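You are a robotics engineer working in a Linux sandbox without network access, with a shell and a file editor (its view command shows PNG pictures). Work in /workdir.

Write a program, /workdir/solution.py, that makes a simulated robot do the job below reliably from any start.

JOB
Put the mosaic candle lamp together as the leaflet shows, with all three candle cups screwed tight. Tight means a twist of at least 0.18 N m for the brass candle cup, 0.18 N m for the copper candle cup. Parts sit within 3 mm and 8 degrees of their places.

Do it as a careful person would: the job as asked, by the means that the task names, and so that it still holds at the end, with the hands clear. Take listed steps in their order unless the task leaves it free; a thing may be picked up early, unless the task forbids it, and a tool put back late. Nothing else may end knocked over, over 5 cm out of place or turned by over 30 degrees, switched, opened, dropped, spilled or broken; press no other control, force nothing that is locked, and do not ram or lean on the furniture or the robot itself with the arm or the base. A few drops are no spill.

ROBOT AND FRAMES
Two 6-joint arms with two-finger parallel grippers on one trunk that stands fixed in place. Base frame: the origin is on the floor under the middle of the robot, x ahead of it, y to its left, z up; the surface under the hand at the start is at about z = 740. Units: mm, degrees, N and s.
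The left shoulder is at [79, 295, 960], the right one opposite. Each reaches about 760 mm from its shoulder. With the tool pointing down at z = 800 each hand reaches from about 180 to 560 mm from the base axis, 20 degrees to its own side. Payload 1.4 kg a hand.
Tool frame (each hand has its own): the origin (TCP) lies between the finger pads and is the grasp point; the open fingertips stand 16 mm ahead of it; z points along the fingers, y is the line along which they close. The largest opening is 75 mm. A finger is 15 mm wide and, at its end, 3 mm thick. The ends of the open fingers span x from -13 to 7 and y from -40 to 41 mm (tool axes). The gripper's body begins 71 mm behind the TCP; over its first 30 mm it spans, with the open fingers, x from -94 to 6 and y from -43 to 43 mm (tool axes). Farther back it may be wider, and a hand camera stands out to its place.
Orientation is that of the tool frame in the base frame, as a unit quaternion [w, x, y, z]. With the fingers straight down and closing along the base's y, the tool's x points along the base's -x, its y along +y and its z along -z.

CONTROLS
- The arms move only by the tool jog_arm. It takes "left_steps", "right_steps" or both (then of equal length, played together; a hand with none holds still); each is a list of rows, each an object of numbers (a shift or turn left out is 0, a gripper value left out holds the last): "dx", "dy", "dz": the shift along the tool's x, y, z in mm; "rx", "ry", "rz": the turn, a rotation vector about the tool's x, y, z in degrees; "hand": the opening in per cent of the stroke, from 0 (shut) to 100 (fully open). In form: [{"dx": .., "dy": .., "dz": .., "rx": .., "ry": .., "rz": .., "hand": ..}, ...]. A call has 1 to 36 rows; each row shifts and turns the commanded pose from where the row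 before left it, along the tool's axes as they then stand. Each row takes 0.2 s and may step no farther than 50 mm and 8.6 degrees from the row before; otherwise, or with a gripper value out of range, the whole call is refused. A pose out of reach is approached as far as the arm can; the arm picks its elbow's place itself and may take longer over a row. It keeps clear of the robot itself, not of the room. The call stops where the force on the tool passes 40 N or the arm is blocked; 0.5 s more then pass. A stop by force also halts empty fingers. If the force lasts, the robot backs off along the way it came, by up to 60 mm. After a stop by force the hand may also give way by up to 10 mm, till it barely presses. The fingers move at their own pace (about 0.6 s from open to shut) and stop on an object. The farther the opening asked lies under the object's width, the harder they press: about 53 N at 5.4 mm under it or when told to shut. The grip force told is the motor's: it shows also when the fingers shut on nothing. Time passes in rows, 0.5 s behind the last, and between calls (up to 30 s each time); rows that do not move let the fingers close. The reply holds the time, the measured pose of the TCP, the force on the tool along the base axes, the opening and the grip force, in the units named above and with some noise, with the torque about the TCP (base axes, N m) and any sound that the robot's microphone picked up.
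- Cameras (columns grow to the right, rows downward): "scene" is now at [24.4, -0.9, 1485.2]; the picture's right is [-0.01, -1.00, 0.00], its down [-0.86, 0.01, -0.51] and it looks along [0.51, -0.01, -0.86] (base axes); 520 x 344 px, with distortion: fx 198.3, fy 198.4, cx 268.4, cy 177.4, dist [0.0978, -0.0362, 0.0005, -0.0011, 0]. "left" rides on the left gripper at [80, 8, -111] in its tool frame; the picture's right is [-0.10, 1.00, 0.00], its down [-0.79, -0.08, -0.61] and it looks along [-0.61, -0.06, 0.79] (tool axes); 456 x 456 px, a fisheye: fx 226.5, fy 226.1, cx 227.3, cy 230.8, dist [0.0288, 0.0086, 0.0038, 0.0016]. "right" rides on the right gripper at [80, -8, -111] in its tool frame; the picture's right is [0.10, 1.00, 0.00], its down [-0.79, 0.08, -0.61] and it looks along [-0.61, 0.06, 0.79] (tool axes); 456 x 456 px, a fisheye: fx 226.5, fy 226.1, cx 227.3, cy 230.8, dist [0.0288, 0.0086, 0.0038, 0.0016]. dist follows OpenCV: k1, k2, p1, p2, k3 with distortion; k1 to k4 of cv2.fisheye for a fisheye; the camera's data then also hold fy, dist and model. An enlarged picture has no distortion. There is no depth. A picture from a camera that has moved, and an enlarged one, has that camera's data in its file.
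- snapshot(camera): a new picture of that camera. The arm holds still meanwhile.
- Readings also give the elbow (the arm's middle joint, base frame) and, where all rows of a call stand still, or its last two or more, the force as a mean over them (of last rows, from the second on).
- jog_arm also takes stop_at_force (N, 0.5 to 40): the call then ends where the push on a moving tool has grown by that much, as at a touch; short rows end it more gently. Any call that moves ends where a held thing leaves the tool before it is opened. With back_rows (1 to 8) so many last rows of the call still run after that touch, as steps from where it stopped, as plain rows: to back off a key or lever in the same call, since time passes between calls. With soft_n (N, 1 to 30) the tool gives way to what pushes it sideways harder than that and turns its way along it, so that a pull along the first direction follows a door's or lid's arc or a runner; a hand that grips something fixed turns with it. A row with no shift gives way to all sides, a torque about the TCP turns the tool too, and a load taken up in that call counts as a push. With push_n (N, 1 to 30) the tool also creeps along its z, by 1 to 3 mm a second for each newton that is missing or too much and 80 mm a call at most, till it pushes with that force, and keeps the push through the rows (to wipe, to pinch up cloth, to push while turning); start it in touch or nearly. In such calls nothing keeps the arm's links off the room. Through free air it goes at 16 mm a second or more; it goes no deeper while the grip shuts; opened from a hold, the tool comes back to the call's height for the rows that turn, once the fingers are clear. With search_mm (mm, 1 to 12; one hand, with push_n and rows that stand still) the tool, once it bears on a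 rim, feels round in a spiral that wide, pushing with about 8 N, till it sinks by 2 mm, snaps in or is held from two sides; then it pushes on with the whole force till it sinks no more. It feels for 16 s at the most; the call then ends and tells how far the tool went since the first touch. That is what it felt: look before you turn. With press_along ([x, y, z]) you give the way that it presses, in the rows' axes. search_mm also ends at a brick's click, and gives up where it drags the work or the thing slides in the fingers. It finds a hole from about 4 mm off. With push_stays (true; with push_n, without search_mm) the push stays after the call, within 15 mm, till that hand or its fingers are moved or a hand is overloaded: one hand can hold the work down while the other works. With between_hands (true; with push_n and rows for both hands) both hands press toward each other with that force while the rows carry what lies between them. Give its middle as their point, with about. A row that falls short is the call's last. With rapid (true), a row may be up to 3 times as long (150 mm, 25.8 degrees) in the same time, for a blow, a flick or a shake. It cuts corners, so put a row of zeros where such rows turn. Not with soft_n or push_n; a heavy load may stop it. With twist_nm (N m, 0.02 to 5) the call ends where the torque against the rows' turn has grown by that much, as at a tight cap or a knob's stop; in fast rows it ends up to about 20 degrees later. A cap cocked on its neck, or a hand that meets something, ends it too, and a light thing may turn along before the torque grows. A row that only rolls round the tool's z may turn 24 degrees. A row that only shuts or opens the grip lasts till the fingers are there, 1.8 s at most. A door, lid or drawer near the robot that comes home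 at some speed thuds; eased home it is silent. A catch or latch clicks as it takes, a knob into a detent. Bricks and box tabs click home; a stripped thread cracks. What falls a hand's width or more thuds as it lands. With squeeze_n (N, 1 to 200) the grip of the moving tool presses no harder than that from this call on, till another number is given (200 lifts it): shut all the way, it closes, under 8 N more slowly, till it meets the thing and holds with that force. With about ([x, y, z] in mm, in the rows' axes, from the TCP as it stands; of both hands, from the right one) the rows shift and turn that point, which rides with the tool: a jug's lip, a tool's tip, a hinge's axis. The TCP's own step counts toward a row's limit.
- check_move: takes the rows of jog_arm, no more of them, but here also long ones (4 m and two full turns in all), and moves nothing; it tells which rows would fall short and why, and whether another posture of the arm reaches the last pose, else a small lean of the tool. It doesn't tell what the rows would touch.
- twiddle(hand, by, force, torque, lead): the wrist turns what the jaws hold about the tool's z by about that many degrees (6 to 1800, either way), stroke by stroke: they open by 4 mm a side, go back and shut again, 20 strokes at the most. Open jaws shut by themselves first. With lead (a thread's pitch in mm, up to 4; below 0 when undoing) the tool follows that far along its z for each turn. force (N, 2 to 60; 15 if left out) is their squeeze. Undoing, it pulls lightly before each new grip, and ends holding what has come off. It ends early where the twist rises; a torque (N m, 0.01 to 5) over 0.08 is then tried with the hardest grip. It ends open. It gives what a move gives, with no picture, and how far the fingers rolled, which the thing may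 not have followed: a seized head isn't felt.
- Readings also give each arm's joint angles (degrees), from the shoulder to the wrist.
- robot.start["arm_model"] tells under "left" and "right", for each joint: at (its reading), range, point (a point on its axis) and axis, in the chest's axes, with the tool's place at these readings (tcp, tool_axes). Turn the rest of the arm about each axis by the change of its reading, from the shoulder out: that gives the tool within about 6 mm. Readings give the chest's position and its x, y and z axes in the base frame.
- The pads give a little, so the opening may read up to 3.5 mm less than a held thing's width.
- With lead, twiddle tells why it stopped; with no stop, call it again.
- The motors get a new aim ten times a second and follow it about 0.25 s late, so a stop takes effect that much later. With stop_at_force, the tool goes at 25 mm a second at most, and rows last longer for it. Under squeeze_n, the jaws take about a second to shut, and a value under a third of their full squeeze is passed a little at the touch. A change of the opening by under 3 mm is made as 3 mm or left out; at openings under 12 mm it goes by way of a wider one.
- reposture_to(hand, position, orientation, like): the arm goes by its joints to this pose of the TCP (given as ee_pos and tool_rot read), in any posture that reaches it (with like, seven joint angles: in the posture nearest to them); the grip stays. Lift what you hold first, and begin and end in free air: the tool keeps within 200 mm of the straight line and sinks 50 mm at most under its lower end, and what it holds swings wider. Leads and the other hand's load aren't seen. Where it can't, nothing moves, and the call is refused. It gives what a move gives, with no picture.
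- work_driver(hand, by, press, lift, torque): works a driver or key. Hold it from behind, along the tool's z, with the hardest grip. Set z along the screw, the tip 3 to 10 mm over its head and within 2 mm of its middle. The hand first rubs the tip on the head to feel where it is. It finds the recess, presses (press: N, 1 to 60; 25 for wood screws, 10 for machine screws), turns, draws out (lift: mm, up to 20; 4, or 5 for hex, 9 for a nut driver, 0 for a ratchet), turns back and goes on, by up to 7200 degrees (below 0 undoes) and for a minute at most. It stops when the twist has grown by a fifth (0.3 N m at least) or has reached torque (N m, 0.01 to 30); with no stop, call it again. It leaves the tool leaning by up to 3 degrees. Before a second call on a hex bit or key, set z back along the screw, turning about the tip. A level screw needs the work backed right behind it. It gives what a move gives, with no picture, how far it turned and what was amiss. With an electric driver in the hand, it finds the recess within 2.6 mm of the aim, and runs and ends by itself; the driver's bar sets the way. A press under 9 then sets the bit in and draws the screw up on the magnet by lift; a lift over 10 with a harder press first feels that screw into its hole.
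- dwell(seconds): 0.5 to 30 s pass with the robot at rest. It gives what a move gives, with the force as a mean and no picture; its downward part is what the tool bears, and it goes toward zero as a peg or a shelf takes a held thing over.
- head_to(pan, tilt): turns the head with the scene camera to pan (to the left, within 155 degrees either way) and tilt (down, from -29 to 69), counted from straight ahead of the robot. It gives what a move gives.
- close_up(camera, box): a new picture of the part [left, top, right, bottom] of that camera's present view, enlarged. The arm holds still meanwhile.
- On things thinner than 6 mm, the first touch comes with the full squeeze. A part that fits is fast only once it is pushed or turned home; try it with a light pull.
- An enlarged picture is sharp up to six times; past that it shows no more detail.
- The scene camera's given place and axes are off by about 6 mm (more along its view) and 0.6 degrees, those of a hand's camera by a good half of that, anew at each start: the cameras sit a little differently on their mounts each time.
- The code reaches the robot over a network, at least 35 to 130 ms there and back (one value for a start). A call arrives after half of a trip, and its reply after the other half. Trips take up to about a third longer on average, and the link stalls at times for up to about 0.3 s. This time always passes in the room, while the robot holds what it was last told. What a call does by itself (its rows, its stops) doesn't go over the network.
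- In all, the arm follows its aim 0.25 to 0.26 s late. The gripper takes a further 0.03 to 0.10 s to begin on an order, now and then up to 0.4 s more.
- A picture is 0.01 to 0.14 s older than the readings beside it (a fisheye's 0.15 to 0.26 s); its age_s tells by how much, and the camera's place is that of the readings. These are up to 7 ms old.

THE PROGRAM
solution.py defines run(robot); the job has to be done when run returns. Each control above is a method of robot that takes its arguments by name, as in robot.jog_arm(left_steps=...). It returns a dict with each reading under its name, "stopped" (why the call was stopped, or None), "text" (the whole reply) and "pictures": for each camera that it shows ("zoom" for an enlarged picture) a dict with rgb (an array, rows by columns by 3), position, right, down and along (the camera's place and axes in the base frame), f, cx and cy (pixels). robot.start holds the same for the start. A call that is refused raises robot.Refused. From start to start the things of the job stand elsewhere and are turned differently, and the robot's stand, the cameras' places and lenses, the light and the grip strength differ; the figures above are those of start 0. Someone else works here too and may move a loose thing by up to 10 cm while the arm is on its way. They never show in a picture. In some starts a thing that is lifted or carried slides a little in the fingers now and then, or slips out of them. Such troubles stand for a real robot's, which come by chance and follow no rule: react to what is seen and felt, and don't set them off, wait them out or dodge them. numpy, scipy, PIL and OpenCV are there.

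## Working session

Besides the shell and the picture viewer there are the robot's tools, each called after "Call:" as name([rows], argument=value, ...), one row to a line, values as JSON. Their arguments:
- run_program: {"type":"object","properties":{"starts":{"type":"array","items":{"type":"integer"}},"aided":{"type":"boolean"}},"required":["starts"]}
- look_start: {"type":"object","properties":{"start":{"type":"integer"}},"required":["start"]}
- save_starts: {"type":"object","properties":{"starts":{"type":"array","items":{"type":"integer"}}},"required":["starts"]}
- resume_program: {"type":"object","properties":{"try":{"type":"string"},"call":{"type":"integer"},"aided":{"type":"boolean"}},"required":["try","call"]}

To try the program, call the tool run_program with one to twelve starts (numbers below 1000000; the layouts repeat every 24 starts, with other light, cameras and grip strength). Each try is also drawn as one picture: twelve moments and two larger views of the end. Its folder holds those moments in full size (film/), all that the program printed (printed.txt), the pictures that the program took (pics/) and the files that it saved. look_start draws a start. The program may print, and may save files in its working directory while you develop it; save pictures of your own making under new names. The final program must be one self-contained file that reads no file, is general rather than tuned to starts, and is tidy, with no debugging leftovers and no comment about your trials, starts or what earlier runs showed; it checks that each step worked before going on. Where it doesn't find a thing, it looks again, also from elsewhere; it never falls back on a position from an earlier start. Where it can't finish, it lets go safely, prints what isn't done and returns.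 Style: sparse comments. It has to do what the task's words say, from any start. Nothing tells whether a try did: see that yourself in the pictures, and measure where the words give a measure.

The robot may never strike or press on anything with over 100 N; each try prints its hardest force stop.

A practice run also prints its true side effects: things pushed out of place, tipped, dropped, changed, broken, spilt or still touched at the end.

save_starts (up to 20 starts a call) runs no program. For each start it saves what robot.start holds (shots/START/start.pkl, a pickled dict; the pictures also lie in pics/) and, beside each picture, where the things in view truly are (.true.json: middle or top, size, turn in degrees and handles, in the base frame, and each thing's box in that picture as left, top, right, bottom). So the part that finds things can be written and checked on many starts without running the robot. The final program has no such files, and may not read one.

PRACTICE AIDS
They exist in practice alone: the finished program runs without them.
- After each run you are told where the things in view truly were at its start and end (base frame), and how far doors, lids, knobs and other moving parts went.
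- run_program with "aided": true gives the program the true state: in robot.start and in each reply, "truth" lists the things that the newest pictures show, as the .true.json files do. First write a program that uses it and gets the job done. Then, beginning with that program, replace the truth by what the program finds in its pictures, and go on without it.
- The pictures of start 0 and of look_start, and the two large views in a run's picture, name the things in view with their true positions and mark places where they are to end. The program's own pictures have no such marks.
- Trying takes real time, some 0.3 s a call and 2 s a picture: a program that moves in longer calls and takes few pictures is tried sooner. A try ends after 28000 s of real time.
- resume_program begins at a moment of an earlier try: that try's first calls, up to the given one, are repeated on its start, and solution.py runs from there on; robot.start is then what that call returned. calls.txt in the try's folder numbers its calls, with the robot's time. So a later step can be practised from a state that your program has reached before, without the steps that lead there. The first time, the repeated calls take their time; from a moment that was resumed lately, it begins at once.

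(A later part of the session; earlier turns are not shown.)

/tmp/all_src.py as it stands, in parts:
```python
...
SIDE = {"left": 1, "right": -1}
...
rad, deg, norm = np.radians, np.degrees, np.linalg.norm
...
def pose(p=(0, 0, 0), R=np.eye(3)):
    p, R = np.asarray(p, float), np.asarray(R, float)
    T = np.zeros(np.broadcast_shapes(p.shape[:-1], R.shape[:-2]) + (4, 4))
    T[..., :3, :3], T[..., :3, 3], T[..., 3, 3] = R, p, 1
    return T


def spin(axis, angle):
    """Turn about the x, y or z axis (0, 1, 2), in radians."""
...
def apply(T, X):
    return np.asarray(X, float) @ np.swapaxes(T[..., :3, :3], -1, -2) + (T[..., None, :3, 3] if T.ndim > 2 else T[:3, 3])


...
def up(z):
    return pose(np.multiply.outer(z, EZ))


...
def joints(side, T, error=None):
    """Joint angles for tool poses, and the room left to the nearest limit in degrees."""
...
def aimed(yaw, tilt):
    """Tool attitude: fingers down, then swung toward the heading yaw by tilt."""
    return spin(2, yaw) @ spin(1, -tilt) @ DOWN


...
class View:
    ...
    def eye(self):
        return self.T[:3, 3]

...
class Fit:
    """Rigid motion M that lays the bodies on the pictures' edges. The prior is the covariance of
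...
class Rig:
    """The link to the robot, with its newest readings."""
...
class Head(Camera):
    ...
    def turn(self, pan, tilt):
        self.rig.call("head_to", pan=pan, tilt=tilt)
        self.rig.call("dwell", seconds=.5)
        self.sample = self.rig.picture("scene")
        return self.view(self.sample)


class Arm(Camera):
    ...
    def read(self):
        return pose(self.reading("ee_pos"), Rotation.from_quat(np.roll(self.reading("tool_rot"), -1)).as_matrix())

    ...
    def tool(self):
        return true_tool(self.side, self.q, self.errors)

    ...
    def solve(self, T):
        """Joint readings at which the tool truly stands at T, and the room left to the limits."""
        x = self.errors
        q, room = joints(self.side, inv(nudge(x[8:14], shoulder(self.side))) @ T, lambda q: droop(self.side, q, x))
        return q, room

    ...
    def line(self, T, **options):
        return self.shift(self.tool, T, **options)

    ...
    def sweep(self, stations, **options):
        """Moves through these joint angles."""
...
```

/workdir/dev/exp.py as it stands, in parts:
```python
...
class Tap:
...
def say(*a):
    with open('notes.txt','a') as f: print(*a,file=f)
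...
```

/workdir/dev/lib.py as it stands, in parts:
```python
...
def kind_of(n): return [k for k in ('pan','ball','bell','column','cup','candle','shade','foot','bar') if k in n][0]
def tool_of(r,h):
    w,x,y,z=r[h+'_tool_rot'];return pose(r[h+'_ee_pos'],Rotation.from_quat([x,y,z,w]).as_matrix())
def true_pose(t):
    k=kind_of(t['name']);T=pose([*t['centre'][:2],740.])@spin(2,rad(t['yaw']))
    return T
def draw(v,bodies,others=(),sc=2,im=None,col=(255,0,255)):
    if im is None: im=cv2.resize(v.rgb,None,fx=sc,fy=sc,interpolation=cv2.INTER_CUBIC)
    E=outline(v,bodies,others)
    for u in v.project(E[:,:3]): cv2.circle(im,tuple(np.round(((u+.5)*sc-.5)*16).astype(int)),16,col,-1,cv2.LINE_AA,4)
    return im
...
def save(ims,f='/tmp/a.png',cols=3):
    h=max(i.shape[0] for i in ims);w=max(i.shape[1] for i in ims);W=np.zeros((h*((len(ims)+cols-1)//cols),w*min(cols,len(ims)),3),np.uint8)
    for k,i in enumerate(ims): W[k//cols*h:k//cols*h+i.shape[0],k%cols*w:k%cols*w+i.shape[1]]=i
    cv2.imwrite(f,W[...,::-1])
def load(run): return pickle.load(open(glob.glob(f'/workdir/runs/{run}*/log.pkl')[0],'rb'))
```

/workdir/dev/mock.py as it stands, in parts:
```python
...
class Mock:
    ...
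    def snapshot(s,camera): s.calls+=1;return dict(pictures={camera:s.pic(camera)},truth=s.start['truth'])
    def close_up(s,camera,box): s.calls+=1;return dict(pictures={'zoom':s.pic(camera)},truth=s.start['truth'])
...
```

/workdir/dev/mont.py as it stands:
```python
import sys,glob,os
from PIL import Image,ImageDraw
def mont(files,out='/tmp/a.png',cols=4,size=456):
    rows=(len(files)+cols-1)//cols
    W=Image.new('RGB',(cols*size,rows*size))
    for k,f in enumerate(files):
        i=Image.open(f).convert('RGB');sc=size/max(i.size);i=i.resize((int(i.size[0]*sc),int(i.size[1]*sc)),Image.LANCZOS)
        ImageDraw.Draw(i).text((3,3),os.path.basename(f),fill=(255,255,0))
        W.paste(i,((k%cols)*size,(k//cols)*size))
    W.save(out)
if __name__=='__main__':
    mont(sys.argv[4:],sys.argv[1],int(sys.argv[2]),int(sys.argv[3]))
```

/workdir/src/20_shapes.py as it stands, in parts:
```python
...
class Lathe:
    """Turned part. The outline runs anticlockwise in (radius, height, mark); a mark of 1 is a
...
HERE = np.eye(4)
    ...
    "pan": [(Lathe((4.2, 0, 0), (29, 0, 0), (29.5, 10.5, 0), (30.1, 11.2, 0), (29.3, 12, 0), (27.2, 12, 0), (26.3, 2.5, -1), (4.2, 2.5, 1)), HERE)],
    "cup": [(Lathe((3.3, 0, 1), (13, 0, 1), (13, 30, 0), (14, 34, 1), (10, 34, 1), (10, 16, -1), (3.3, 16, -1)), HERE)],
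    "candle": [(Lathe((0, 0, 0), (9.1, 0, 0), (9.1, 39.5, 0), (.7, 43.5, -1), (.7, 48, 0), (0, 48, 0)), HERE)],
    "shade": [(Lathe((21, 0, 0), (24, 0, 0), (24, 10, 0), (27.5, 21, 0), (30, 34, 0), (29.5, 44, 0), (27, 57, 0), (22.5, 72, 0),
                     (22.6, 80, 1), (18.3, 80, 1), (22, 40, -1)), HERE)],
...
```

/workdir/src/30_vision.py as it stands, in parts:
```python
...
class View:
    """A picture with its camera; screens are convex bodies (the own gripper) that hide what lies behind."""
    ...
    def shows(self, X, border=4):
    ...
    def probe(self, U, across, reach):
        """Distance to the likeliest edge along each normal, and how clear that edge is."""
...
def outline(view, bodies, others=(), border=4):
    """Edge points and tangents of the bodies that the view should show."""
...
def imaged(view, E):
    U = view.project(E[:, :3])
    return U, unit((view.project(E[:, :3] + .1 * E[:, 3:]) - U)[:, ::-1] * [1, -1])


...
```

View /tmp/a.png

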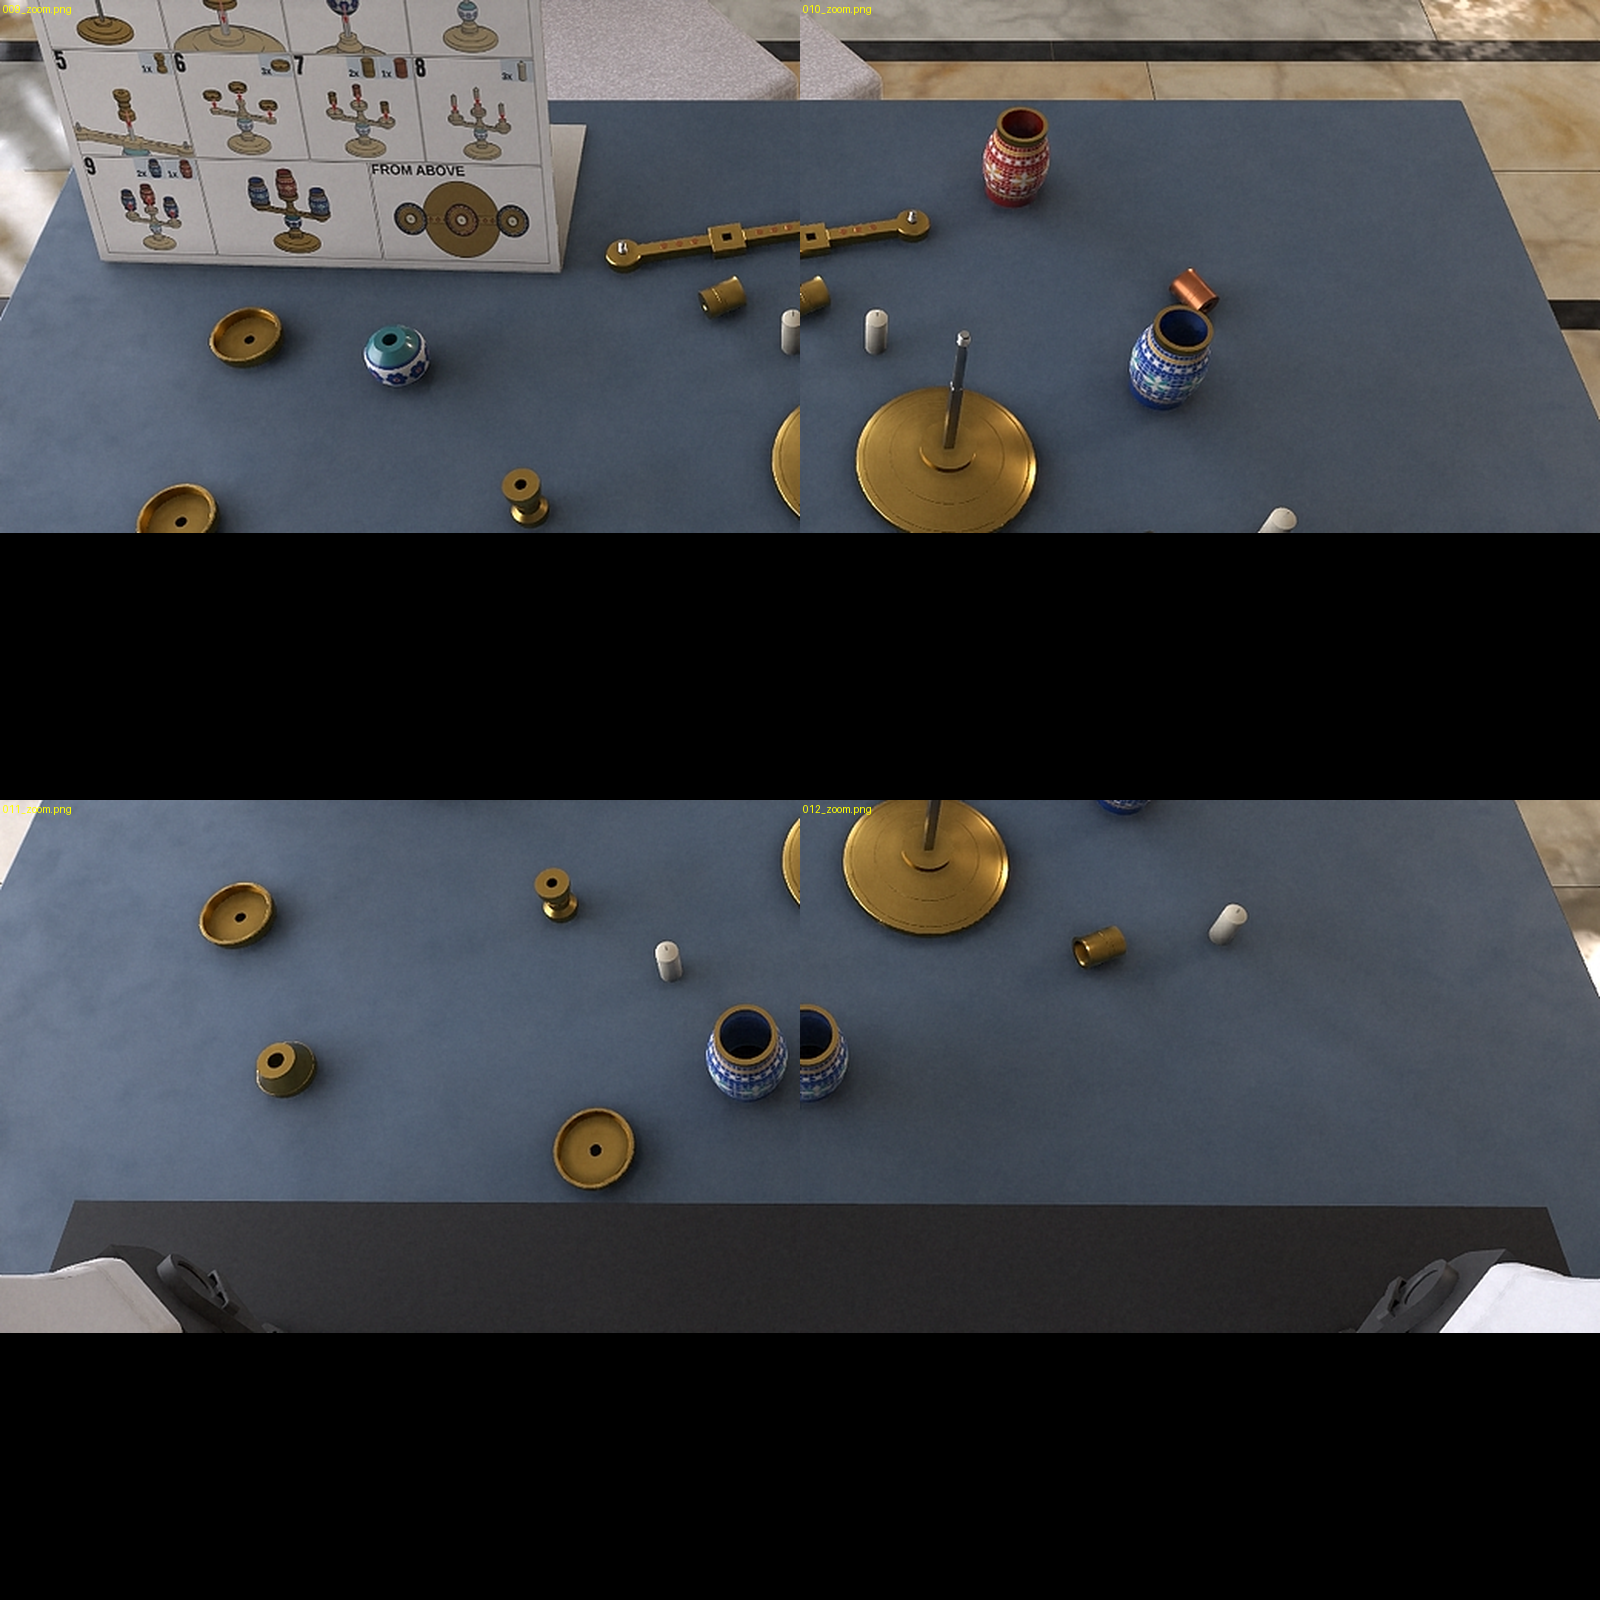

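```bash
cd /workdir; cat dev/shapefit.py; python3 - <<'E'
import sys; sys.path.insert(0,'dev')
from lib import *
import glob
out=[]
for run in ['005_start3','008_start2','008_start4','009_start4','009_start17']:
    try: log=load(run)
    except Exception as e: print(run,e); continue
    tr=log[0][2].get('truth') or []
    cups=[t for t in tr if 'cup' in t['name']]
    for i,(n,k,r) in enumerate(log):
        if n=='close_up' and k['camera']!='scene':
            v=View(r['pictures']['zoom'])
            for c in cups:
                X=np.array([c['centre']],float)
                d=norm(X[0]-v.eye)
                if v.shows(X,60)[0] and v.f/d>3: out.append((v.f/d,run,i,d))
out.sort(reverse=True);print(out[:14])
E
```

```text
from shapes0 import *
import sys,glob,shapes0
obs={}
for f in glob.glob('cam_*.pkl'):
    P,th=pickle.load(open(f,'rb'))
    for o in P:
        if o['good']<.5: continue
        for z in o['zooms']:
            v=View(z)
            if v.f<450: continue
            for t in th:
                k=kind(t['name'])
                if k not in SH or k=='cup': continue
                p=np.r_[t['centre'][:2],740.];u=v.project(o['R']@(p+[0,0,15])+o['t'])
                if (u>90).all() and (u<366).all(): obs.setdefault(k,[]).append([v,p,o['R'].copy(),o['t'].copy(),o])
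res={};ims=[]
for k,L in obs.items():
    if len(sys.argv)>1 and k not in sys.argv[1:]: continue
    P0=np.array(PROF[k][0],float);P=P0.copy();n=len(P)
    L=L[:30]
    for rnd,Lp in enumerate((10,8,6,5,4,3,3,3)):
        sh=Lathe(P,*PROF[k][1:]);H=np.zeros((2*n,2*n));g=np.zeros(2*n);goods=[]
        for ob in L:
            v,p,R,t,o=ob;B=[(sh,p,np.eye(3))]
            if rnd==0: R,t,I=align(v,B,p,[1,1,1,.005,.005,.005],3,R=R,t=t,Ls=())[:2]+(None,) if False else (R,t,None)
            X,u,m=contour(v,B,R,t,1.5 if k!='foot' else 3);kk=inview(v,u);I=sh.I[kk];X,u,m=X[kk],u[kk],m[kk]
            e,w=v.probe(u,m,Lp,Lp*.6);c=R@p+t
            J=np.stack([((v.project(X+.01*a)-u)*m).sum(1)/.01 for a in np.eye(3)],1);Jp=np.c_[J,np.cross(X-c,J)]
            rad=(X-c)-np.outer((X-c)@R[:,2],R[:,2]);rad/=np.linalg.norm(rad,axis=1)[:,None]+1e-9
            Js=np.zeros((len(X),2*n));i=I.astype(int);fr=I-i;a=np.arange(len(X))
            for j,ww in ((i,1-fr),((i+1)%n,fr)): Js[a,2*j]+=ww*(J*rad).sum(1);Js[a,2*j+1]+=ww*(J@R[:,2])
            x0=np.r_[c-(o['R']@p+o['t']),rv(R@o['R'].T)];Pm=np.diag(1/np.array([1.,1,1,.005,.005,.005])**2)
            x=np.zeros(6)
            for it in range(4):
                W=w/(1+((e-Jp@x)/(Lp/2))**2)**2*.2
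                A=Jp.T@(Jp*W[:,None])+Pm;b=Jp.T@(W*e)-Pm@x0;x=np.linalg.solve(A,b)
            Bm=Jp.T@(Js*W[:,None]);H+=Js.T@(Js*W[:,None])-Bm.T@np.linalg.solve(A,Bm);g+=Js.T@(W*e)-Bm.T@x
            dR=ex(x[3:]);ob[2],ob[3]=dR@R,dR@(t-c)+c+x[:3];goods.append((w*(abs(e)<1.2)).mean())
        pr=np.full((n,2),1.);pr[P0==0]=1e6;pr=pr.ravel()
        if rnd>0: P=P+np.linalg.solve(H+np.diag(pr),g-pr*(P-P0).ravel()).reshape(n,2)
    print(k,len(L),'good %.2f'%np.median(goods),' '.join('(%.2f,%.2f)'%tuple(x) for x in P));res[k]=P
    for ob in sorted(L,key=lambda ob:-ob[0].f/np.linalg.norm(ob[0].c-ob[1])*(1.3-abs(unit(ob[0].c-ob[1])[2])))[:1 if len(sys.argv)==1 else 3]:
        v,p,R,t,o=ob;im=draw(v,[(Lathe(P,*PROF[k][1:]),p,np.eye(3))],R,t,2);u=v.project(R@(p+np.array([0,0,min(30,sh.z1/2)]))+t)*2;x,y=np.clip(u-320,0,912-640).astype(int);ims.append(im[y:y+640,x:x+640])
save(ims[:9])
[(np.float64(4.915073910032546), '005_start3', 92, np.float64(196.09064230605193)), (np.float64(4.247206054905116), '005_start3', 87, np.float64(181.88427639573467)), (np.float64(3.582858407156355), '005_start3', 72, np.float64(271.2359489448255)), (np.float64(3.3810634711207888), '009_start17', 242, np.float64(371.9539756475255)), (np.float64(3.3172773271735254), '009_start17', 212, np.float64(345.4338865832361)), (np.float64(3.1954402027621036), '009_start17', 262, np.float64(297.79934519739953)), (np.float64(3.1873551129291067), '009_start17', 221, np.float64(388.0646982140993)), (np.float64(3.1828773965972954), '009_start4', 271, np.float64(286.72169433093126)), (np.float64(3.1072549943484473), '009_start17', 151, np.float64(252.15181934699575)), (np.float64(3.0111483133668675), '009_start17', 192, np.float64(397.09103490257746))]
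```

```bash
cd /workdir; python3 dev/mont.py /tmp/a.png 3 600 runs/005_start3/pics/092_zoom.png runs/005_start3/pics/087_zoom.png runs/005_start3/pics/072_zoom.png runs/009_start17/pics/242_zoom.png runs/009_start17/pics/262_zoom.png runs/009_start4/pics/271_zoom.png
```

```text
Traceback (most recent call last):
  File "/workdir/dev/mont.py", line 12, in <module>
    mont(sys.argv[4:],sys.argv[1],int(sys.argv[2]),int(sys.argv[3]))
    ~~~~^^^^^^^^^^^^^^^^^^^^^^^^^^^^^^^^^^^^^^^^^^^^^^^^^^^^^^^^^^^^
  File "/workdir/dev/mont.py", line 7, in mont
    i=Image.open(f).convert('RGB');sc=size/max(i.size);i=i.resize((int(i.size[0]*sc),int(i.size[1]*sc)),Image.LANCZOS)
      ~~~~~~~~~~^^^
FileNotFoundError: [Errno 2] No such file or directory: 'runs/005_start3/pics/092_zoom.png'
```

View /tmp/a.png

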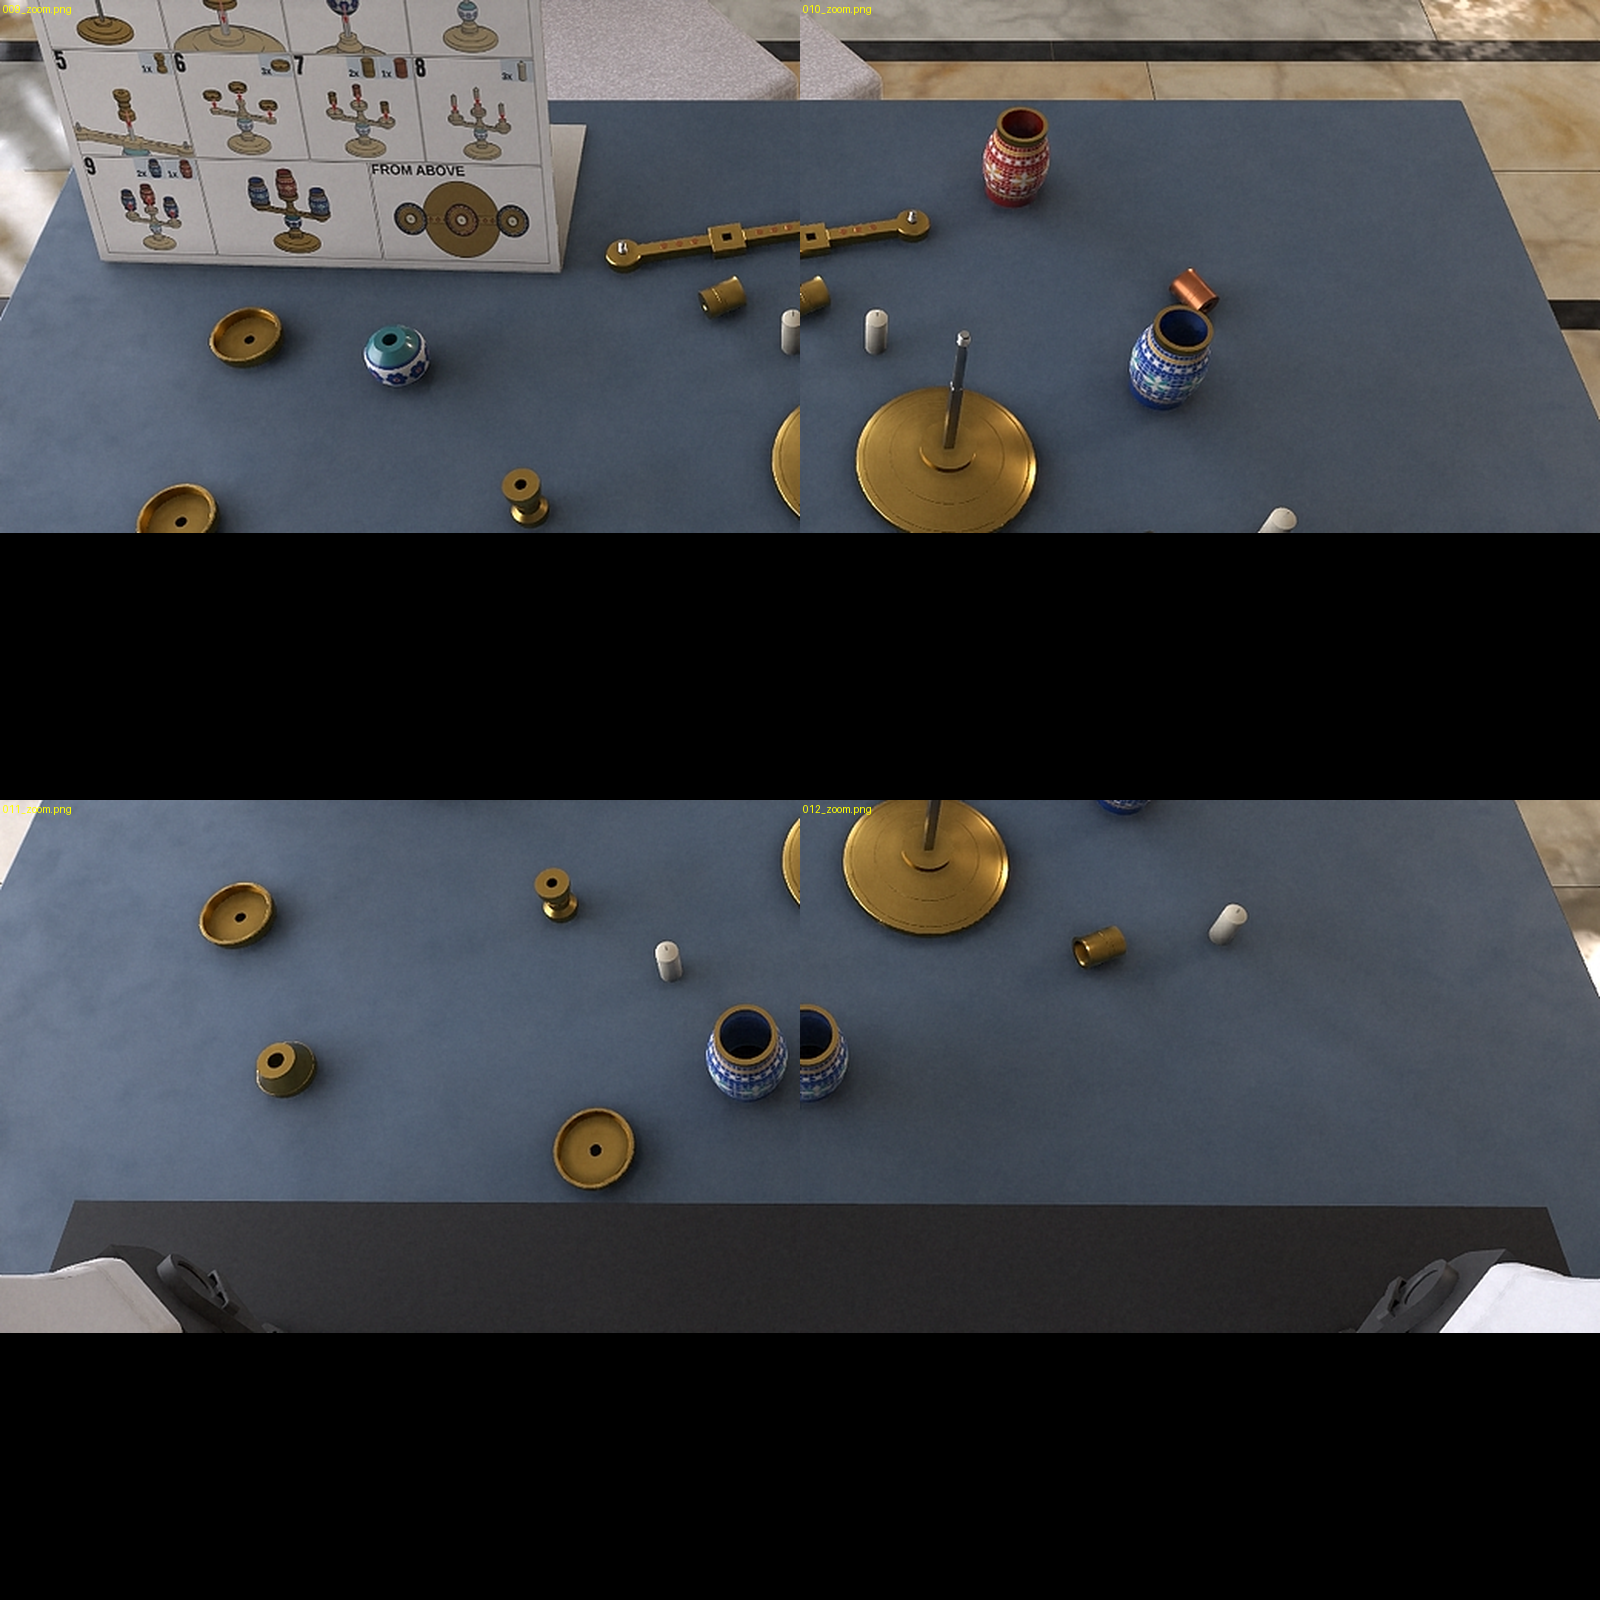

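```bash
cd /workdir; python3 - <<'E'
import sys; sys.path.insert(0,'dev')
from lib import *
ims=[]
for run,idx in (('005_start3',(92,87,72)),('009_start17',(242,262)),('009_start4',(271,))):
    log=load(run)
    for i in idx: ims.append(log[i][2]['pictures']['zoom']['rgb'])
save(ims)
E
```

```text
(no output)
```

View /tmp/a.png

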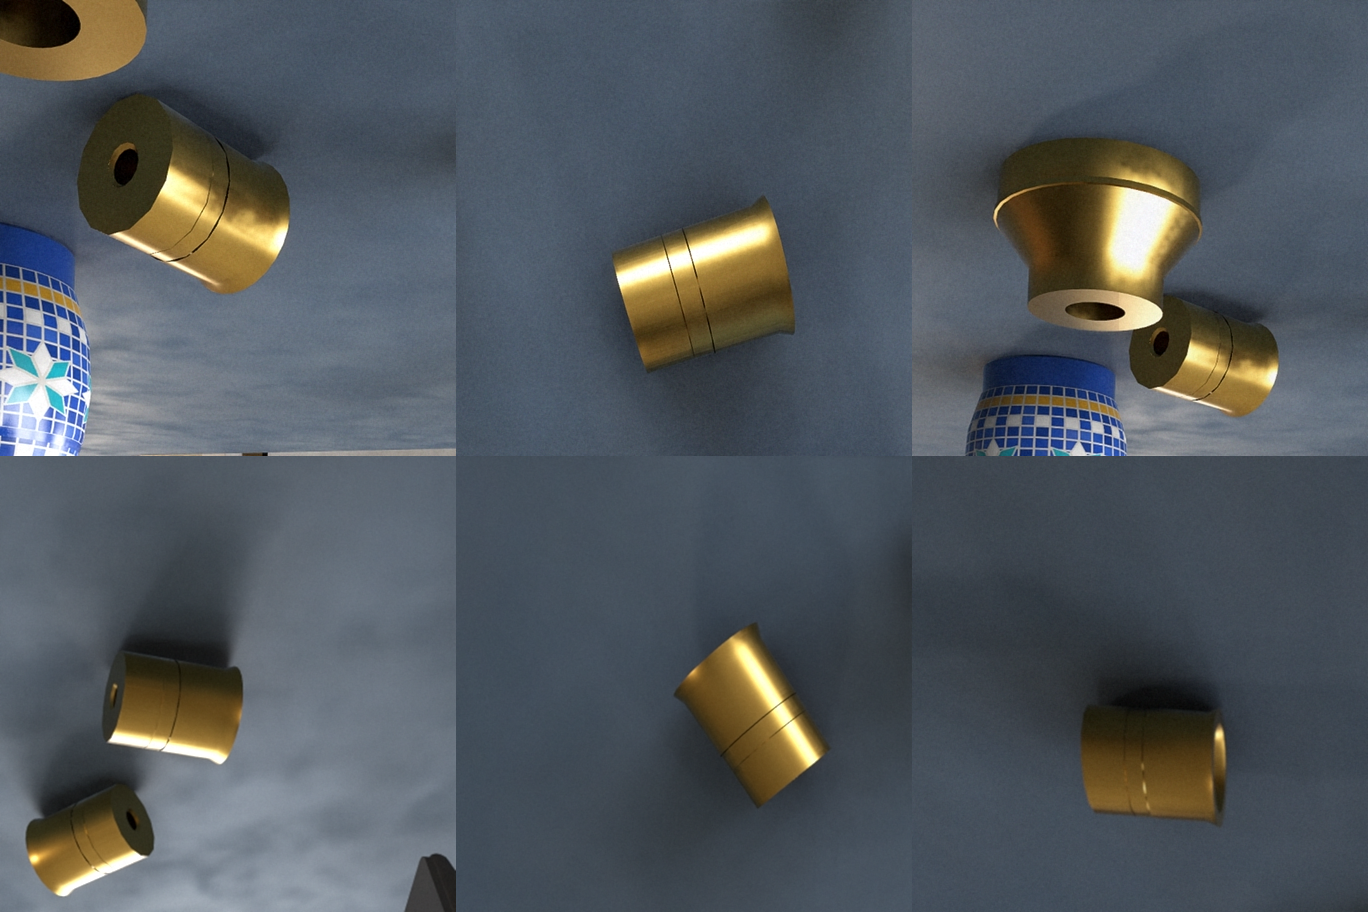

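```bash
cd /workdir; cat > dev/proffit.py <<'E'
from lib import *
from scipy.optimize import minimize
def collect(kind,minscale):
    out=[]
    for run in ['005_start3','008_start2','008_start4','009_start4','009_start17']:
        log=load(run);tr=log[0][2]['truth']
        for i,(n,k,r) in enumerate(log):
            if n=='close_up' and k['camera']!='scene':
                v=View(r['pictures']['zoom'])
                for c in tr:
                    X=np.array([c['centre']],float)
                    if kind_of(c['name'])==kind and v.shows(X,70)[0] and v.f/norm(X[0]-v.eye)>minscale: out.append((v,c,run,i))
    return out
def score(v,sh,T):
    E=outline(v,[(sh,T)]);U,a=imaged(v,E);o,c=v.probe(U,a,4);return (c*np.exp(-(o/1.2)**2)).mean()
def run(kind,make,p0,minscale):
    obs=[];sh=make(p0)
    for v,c,run,i in collect(kind,minscale):
        Ts=[true_pose(c)] if kind!='cup' else [pose([*c['centre'][:2],753.3])@spin(2,rad(c['yaw']+a))@spin(1,rad(88))@up(-17) for a in range(0,360,20)]
        fs=[(Fit([v],[(sh,T)],c['centre'],(8,8,8,.04,.04,.15),22),T) for T in Ts];f,T=max(fs,key=lambda f:f[0].match)
        if f.match>.5: obs.append([v,f.M@T]);print(run,i,'%.2f'%f.match,end='; ')
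    p=np.array(p0,float)
    for step in (.5,.3,.2,.1):
        for k in range(len(p)):
            def tot(p):
                sh=make(p);return np.mean([score(v,sh,T) for v,T in obs])
            c=[p+np.eye(len(p))[k]*d*step for d in (-2,-1,0,1,2)];p=max(c,key=tot)
        sh=make(p);ms=[]
        for o in obs: f=Fit([o[0]],[(sh,o[1])],apply(o[1],[0,0,20]),(2,2,1,.02,.02,.02));o[1]=f.M@o[1];ms.append(f.match)
        print('\n',p,np.mean(ms).round(3))
    obs.sort(key=lambda o:-o[0].f/norm(o[0].eye-o[1][:3,3]))
    save([draw(v,[(sh,T)],sc=1.2) for v,T in obs[:6]],f'/tmp/{kind}.png')
if __name__=='__main__':
    run('cup',lambda p:Lathe((p[0],0,1),(p[1],0,1),(p[1],p[2],0),(p[3],34,1),(p[4],34,1),(10,30,-1),(10,16,-1),(3.3,16,-1)),[3.8,12.8,30.5,14,11],1.9)
    run('shade',lambda p:Lathe((21,0,0),(p[0],0,0),(p[1],10,0),(p[2],20,0),(p[3],30,0),(p[4],38,0),(p[5],46,0),(p[6],56,0),(p[7],66,0),(p[8],p[9],0),(p[10],80,1),(p[11],80,1),(22,40,-1)),[24,24,27.3,29.3,29.8,29,27,24.3,22.5,72,22.6,18.3],1.8)
E
cd dev && time python3 proffit.py && python3 mont.py /tmp/a.png 1 1200 /tmp/cup.png /tmp/shade.png && python3 -c "
import cv2,numpy as np
cv2.imwrite('/tmp/a.png',cv2.resize(np.vstack([cv2.imread('/tmp/cup.png'),cv2.imread('/tmp/shade.png')[:547]]),None,fx=.85,fy=.85))"
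```

```text
005_start3 72 0.88; 005_start3 87 0.89; 005_start3 92 0.92; 009_start4 96 0.90; 009_start4 106 0.91; 009_start4 147 0.73; 009_start4 162 0.85; 009_start4 182 0.87; 009_start4 212 0.85; 009_start4 237 0.75; 009_start4 262 0.79; 009_start4 266 0.81; 009_start4 271 0.78; 009_start17 15 0.77; 009_start17 16 0.68; 009_start17 66 0.81; 009_start17 86 0.69; 009_start17 126 0.82; 009_start17 151 0.97; 009_start17 176 0.78; 009_start17 191 0.77; 009_start17 192 0.75; 009_start17 212 1.00; 009_start17 236 0.68; 009_start17 237 0.77; 009_start17 242 0.96; 009_start17 242 0.91; 009_start17 251 0.60; 009_start17 262 0.96; 
 [ 4.3 12.8 31.  14.  10.5] 0.828

 [ 4.  12.8 31.  14.  10.5] 0.836

 [ 4.  12.8 31.  14.  10.5] 0.833

 [ 4.1 12.7 30.9 14.  10.6] 0.847
005_start3 8 0.81; 009_start4 126 0.73; 009_start4 146 0.85; 009_start4 156 0.81; 009_start4 197 0.84; 009_start4 202 0.85; 009_start4 216 0.81; 009_start4 222 0.85; 009_start4 227 0.86; 009_start4 232 0.85; 009_start4 241 0.82; 009_start4 246 0.86; 009_start4 256 0.87; 009_start4 267 0.86; 009_start17 182 0.92; 009_start17 187 0.86; 009_start17 201 0.86; 009_start17 207 0.63; 009_start17 216 0.94; 009_start17 217 0.77; 009_start17 256 0.87; 009_start17 266 0.89; 009_start17 271 0.92; 
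 [24.  24.5 28.3 29.3 30.3 29.5 27.  23.3 21.5 71.  22.6 18.3] 0.899

 [24.  25.1 28.3 29.3 30.3 29.2 27.3 23.3 21.5 71.  22.6 18.6] 0.912

 [24.  24.9 28.1 29.5 30.3 29.2 27.1 23.5 21.5 71.4 22.6 18.6] 0.914

 [24.1 24.9 28.1 29.5 30.3 29.1 27.1 23.5 21.7 71.4 22.6 18.6] 0.925
real	0m43.312s
user	0m43.972s
sys	0m1.112s
```

View /tmp/a.png

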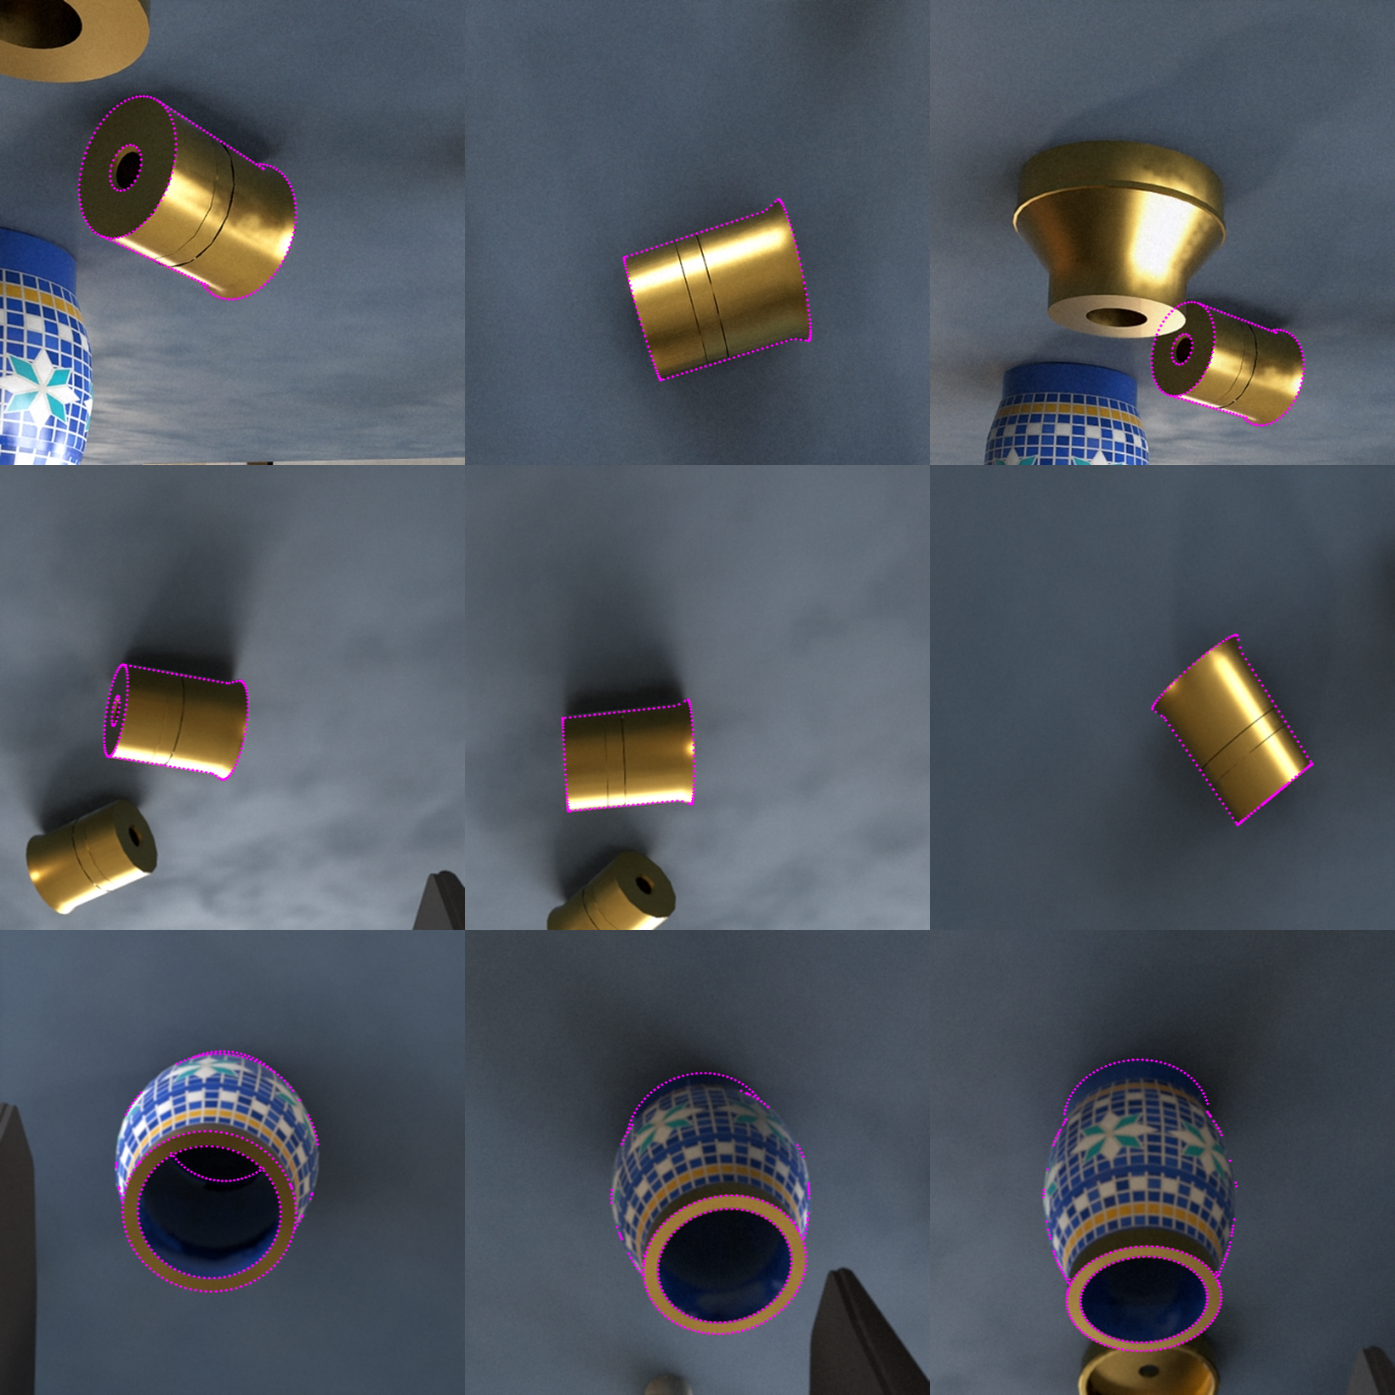

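```bash
cd /workdir; python3 - <<'E'
import re
s=open('src/20_shapes.py').read()
a=s.index('    "cup": [');b=s.index('    "candle"')
s=s[:a]+'''    "cup": [(Lathe((4, 0, 1), (12.7, 0, 1), (12.7, 31, 0), (14, 34, 1), (10.6, 34, 1), (10, 30, -1), (10, 16, -1), (3.3, 16, -1)), HERE)],
'''+s[b:]
a=s.index('    "shade": [');b=s.index('}\nEXTENT')
s=s[:a]+'''    "shade": [(Lathe((21, 0, -1), (24, 0, 0), (24.5, 10, 0), (27.7, 20, 0), (29.3, 30, 0), (29.8, 38, 0), (29.1, 46, 0), (27.1, 56, 0),
                     (23.7, 66, 0), (22, 72, 0), (22.6, 80, 1), (18.6, 80, 1), (22, 40, -1)), HERE)],
'''+s[b:]
open('src/20_shapes.py','w').write(s)
E
python3 - <<'E'
import json,glob,pickle
for n in range(20):
    t=json.load(open(f'/workdir/shots/{n}/pics/000_scene.true.json'))['things']
    allt={}
    for f in glob.glob(f'/workdir/shots/{n}/pics/*.true.json'):
        for x in json.load(open(f))['things']: allt[(x['name'],tuple(x['centre']))]=x
    names=sorted(k[0] for k in allt)
    print(n,len(t),len(allt),[k for k in ('copper candle cup','leaflet') if k in names], [ (k[0],k[1]) for k in allt if not any(w in k[0] for w in ('pan','ball','bell','column','cup','candle','shade','foot','bar'))])
E
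```

```text
0 16 16 [] []
1 16 16 [] []
2 16 16 [] []
3 16 16 [] []
4 16 16 [] []
5 16 16 [] []
6 16 16 [] []
7 16 16 [] []
8 16 16 [] []
9 16 16 [] []
10 16 16 [] []
11 16 16 [] []
12 16 16 [] []
13 16 16 [] []
14 16 16 [] []
15 16 16 [] []
16 16 16 [] []
17 16 16 [] []
18 16 16 [] []
19 16 16 [] []
```

```bash
cd /workdir; cat > solution.py <<'E'
import sys; sys.path.insert(0,'/workdir/dev')
from exp import *
def run(robot):
    tap=Tap(robot);rig=Rig(tap)
    try:
        for a in rig.arms:
            a.line(up(max(5,1000-a.tool[2,3]))@a.tool);a.sweep([a.solve(pose([230,480*a.side,1050])@aimed(rad(45*a.side),rad(20)))[0]])
        w=rig.head.turn(0,58)
        for v in (-.195,.185):
            for u in (-.575,0,.575):
                X=apply(w.T,np.array([[u-.3,v-.198,1],[u+.3,v+.198,1],[u-.3,v+.198,1],[u+.3,v-.198,1]])*800)
                z=rig.head.close_up(X);say(z.f,z.middle,z.size)
        for a in rig.arms:
            a.sweep([a.solve(pose([400,300*a.side,1010])@aimed(0,rad(-5)))[0]]);a.snapshot()
    finally: tap.save()
E
python3 dev/mock.py 0; cat /tmp/mock/notes.txt; python3 - <<'E'
import sys; sys.path.insert(0,'/workdir/dev')
from lib import *
for z in (950,980,1010):
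  for x in (300,350,400):
    print(z,x,[int(joints(1,pose([x,300,z])@aimed(0,rad(t)))[1]) for t in (-20,-10,-5,0,10,20)])
for n in range(20):
    s=pickle.load(open(f'/workdir/shots/{n}/start.pkl','rb'));print(n,np.round(s['left_ee_pos']),np.round(s['right_ee_pos']),[int(joints(SIDE[h],up(max(5,1000-s[h+'_ee_pos'][2]))@tool_of(s,h))[1]) for h in SIDE])
E
```

```text
mock: unreachable left [ 378.32  357.67 1028.32] [-10.2   23.08  65.55  91.24  90.07  -0.24]
mock: unreachable left [ 391.19  329.75 1019.71] [-5.1  28.02 60.91 93.79 90.04 -0.12]
mock: unreachable left [ 400.75  300.   1009.94] [ 0.   32.96 56.26 96.33 90.    0.  ]
mock: unreachable left [ 400.75  300.   1009.94] [ 0.   32.96 56.26 96.33 90.    0.  ]
mock: unreachable left [ 400.75  300.   1009.94] [ 0.   32.96 56.26 96.33 90.    0.  ]
mock: unreachable left [ 400.75  300.   1009.94] [ 0.   32.96 56.26 96.33 90.    0.  ]
mock: unreachable right [ 378.32 -357.67 1028.32] [-10.2   23.08  65.55  91.24  90.07  -0.24]
mock: unreachable right [ 391.19 -329.75 1019.71] [-5.1  28.02 60.91 93.79 90.04 -0.12]
mock: unreachable right [ 400.75 -300.   1009.94] [ 0.   32.96 56.26 96.33 90.    0.  ]
mock: unreachable right [ 400.75 -300.   1009.94] [ 0.   32.96 56.26 96.33 90.    0.  ]
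mock: unreachable right [ 400.75 -300.   1009.94] [ 0.   32.96 56.26 96.33 90.    0.  ]
mock: unreachable right [ 400.75 -300.   1009.94] [ 0.   32.96 56.26 96.33 90.    0.  ]
0 17
198.3 [268.4 177.4] [520 344]
198.3 [268.4 177.4] [520 344]
198.3 [268.4 177.4] [520 344]
198.3 [268.4 177.4] [520 344]
198.3 [268.4 177.4] [520 344]
198.3 [268.4 177.4] [520 344]
950 300 [2, 10, 14, 19, 28, 37]
950 350 [-3, 7, 12, 17, 28, 39]
950 400 [-12, 0, 7, 13, 26, 38]
980 300 [-4, 3, 8, 12, 21, 30]
980 350 [-10, 0, 5, 10, 21, 32]
980 400 [-20, -6, 0, 6, 19, 32]
1010 300 [-11, -2, 1, 5, 14, 23]
1010 350 [-17, -6, -1, 3, 14, 25]
1010 400 [-33, -14, -7, 0, 12, 25]
0 [366. 213. 964.] [ 307. -132.  990.] [4, 6]
1 [302. 383. 962.] [ 268. -290.  963.] [7, 8]
2 [320. 100. 963.] [ 304. -253.  962.] [4, 8]
3 [272. 443. 963.] [ 347. -187.  964.] [7, 4]
4 [285. 426. 964.] [ 288. -168.  990.] [7, 7]
5 [271. 440. 961.] [ 244. -479.  988.] [7, 7]
6 [281. 427. 963.] [ 232. -491. 1017.] [7, 3]
7 [308. 130. 990.] [ 249. -114. 1024.] [6, 1]
8 [283. 429. 963.] [ 349. -185.  964.] [7, 5]
9 [316. 107. 986.] [ 242. -478. 1021.] [5, 2]
10 [ 253.  102. 1022.] [ 297. -151. 1016.] [1, 2]
11 [ 309.  128. 1004.] [ 310. -124.  964.] [4, 6]
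12 [ 264.   77. 1010.] [ 347. -187.  964.] [3, 5]
13 [ 304.  139. 1017.] [ 313. -117.  988.] [1, 5]
14 [302. 386. 961.] [ 274. -285.  998.] [7, 7]
15 [268.  62. 997.] [ 326. -224. 1007.] [5, 4]
16 [286. 420. 985.] [ 344. -193.  964.] [7, 6]
17 [298. 398. 961.] [ 322. -230.  963.] [7, 7]
18 [ 309.  125. 1008.] [ 265. -454. 1006.] [3, 5]
19 [289. 413. 962.] [ 308. -247.  989.] [7, 8]
```

```bash
cd /workdir; python3 - <<'E'
s=open('solution.py').read()
s=s.replace("""            a.sweep([a.solve(pose([400,300*a.side,1010])@aimed(0,rad(-5)))[0]]);a.snapshot()""","""            a.sweep([a.solve(pose([330,300*a.side,970])@aimed(0,0))[0]]);a.snapshot()
            a.sweep([a.solve(pose([420,330*a.side,900])@aimed(rad(-30*a.side),rad(20)))[0]]);a.snapshot()
            a.sweep([a.solve(pose([230,480*a.side,1050])@aimed(rad(45*a.side),rad(20)))[0]])""")
s=s.replace("up(max(5,1000-a.tool[2,3]))","up(max(1,985-a.tool[2,3]))")
open('solution.py','w').write(s)
E
python3 dev/mock.py 0 7 10 13
```

```text
0 23
7 23
10 23
13 23
```

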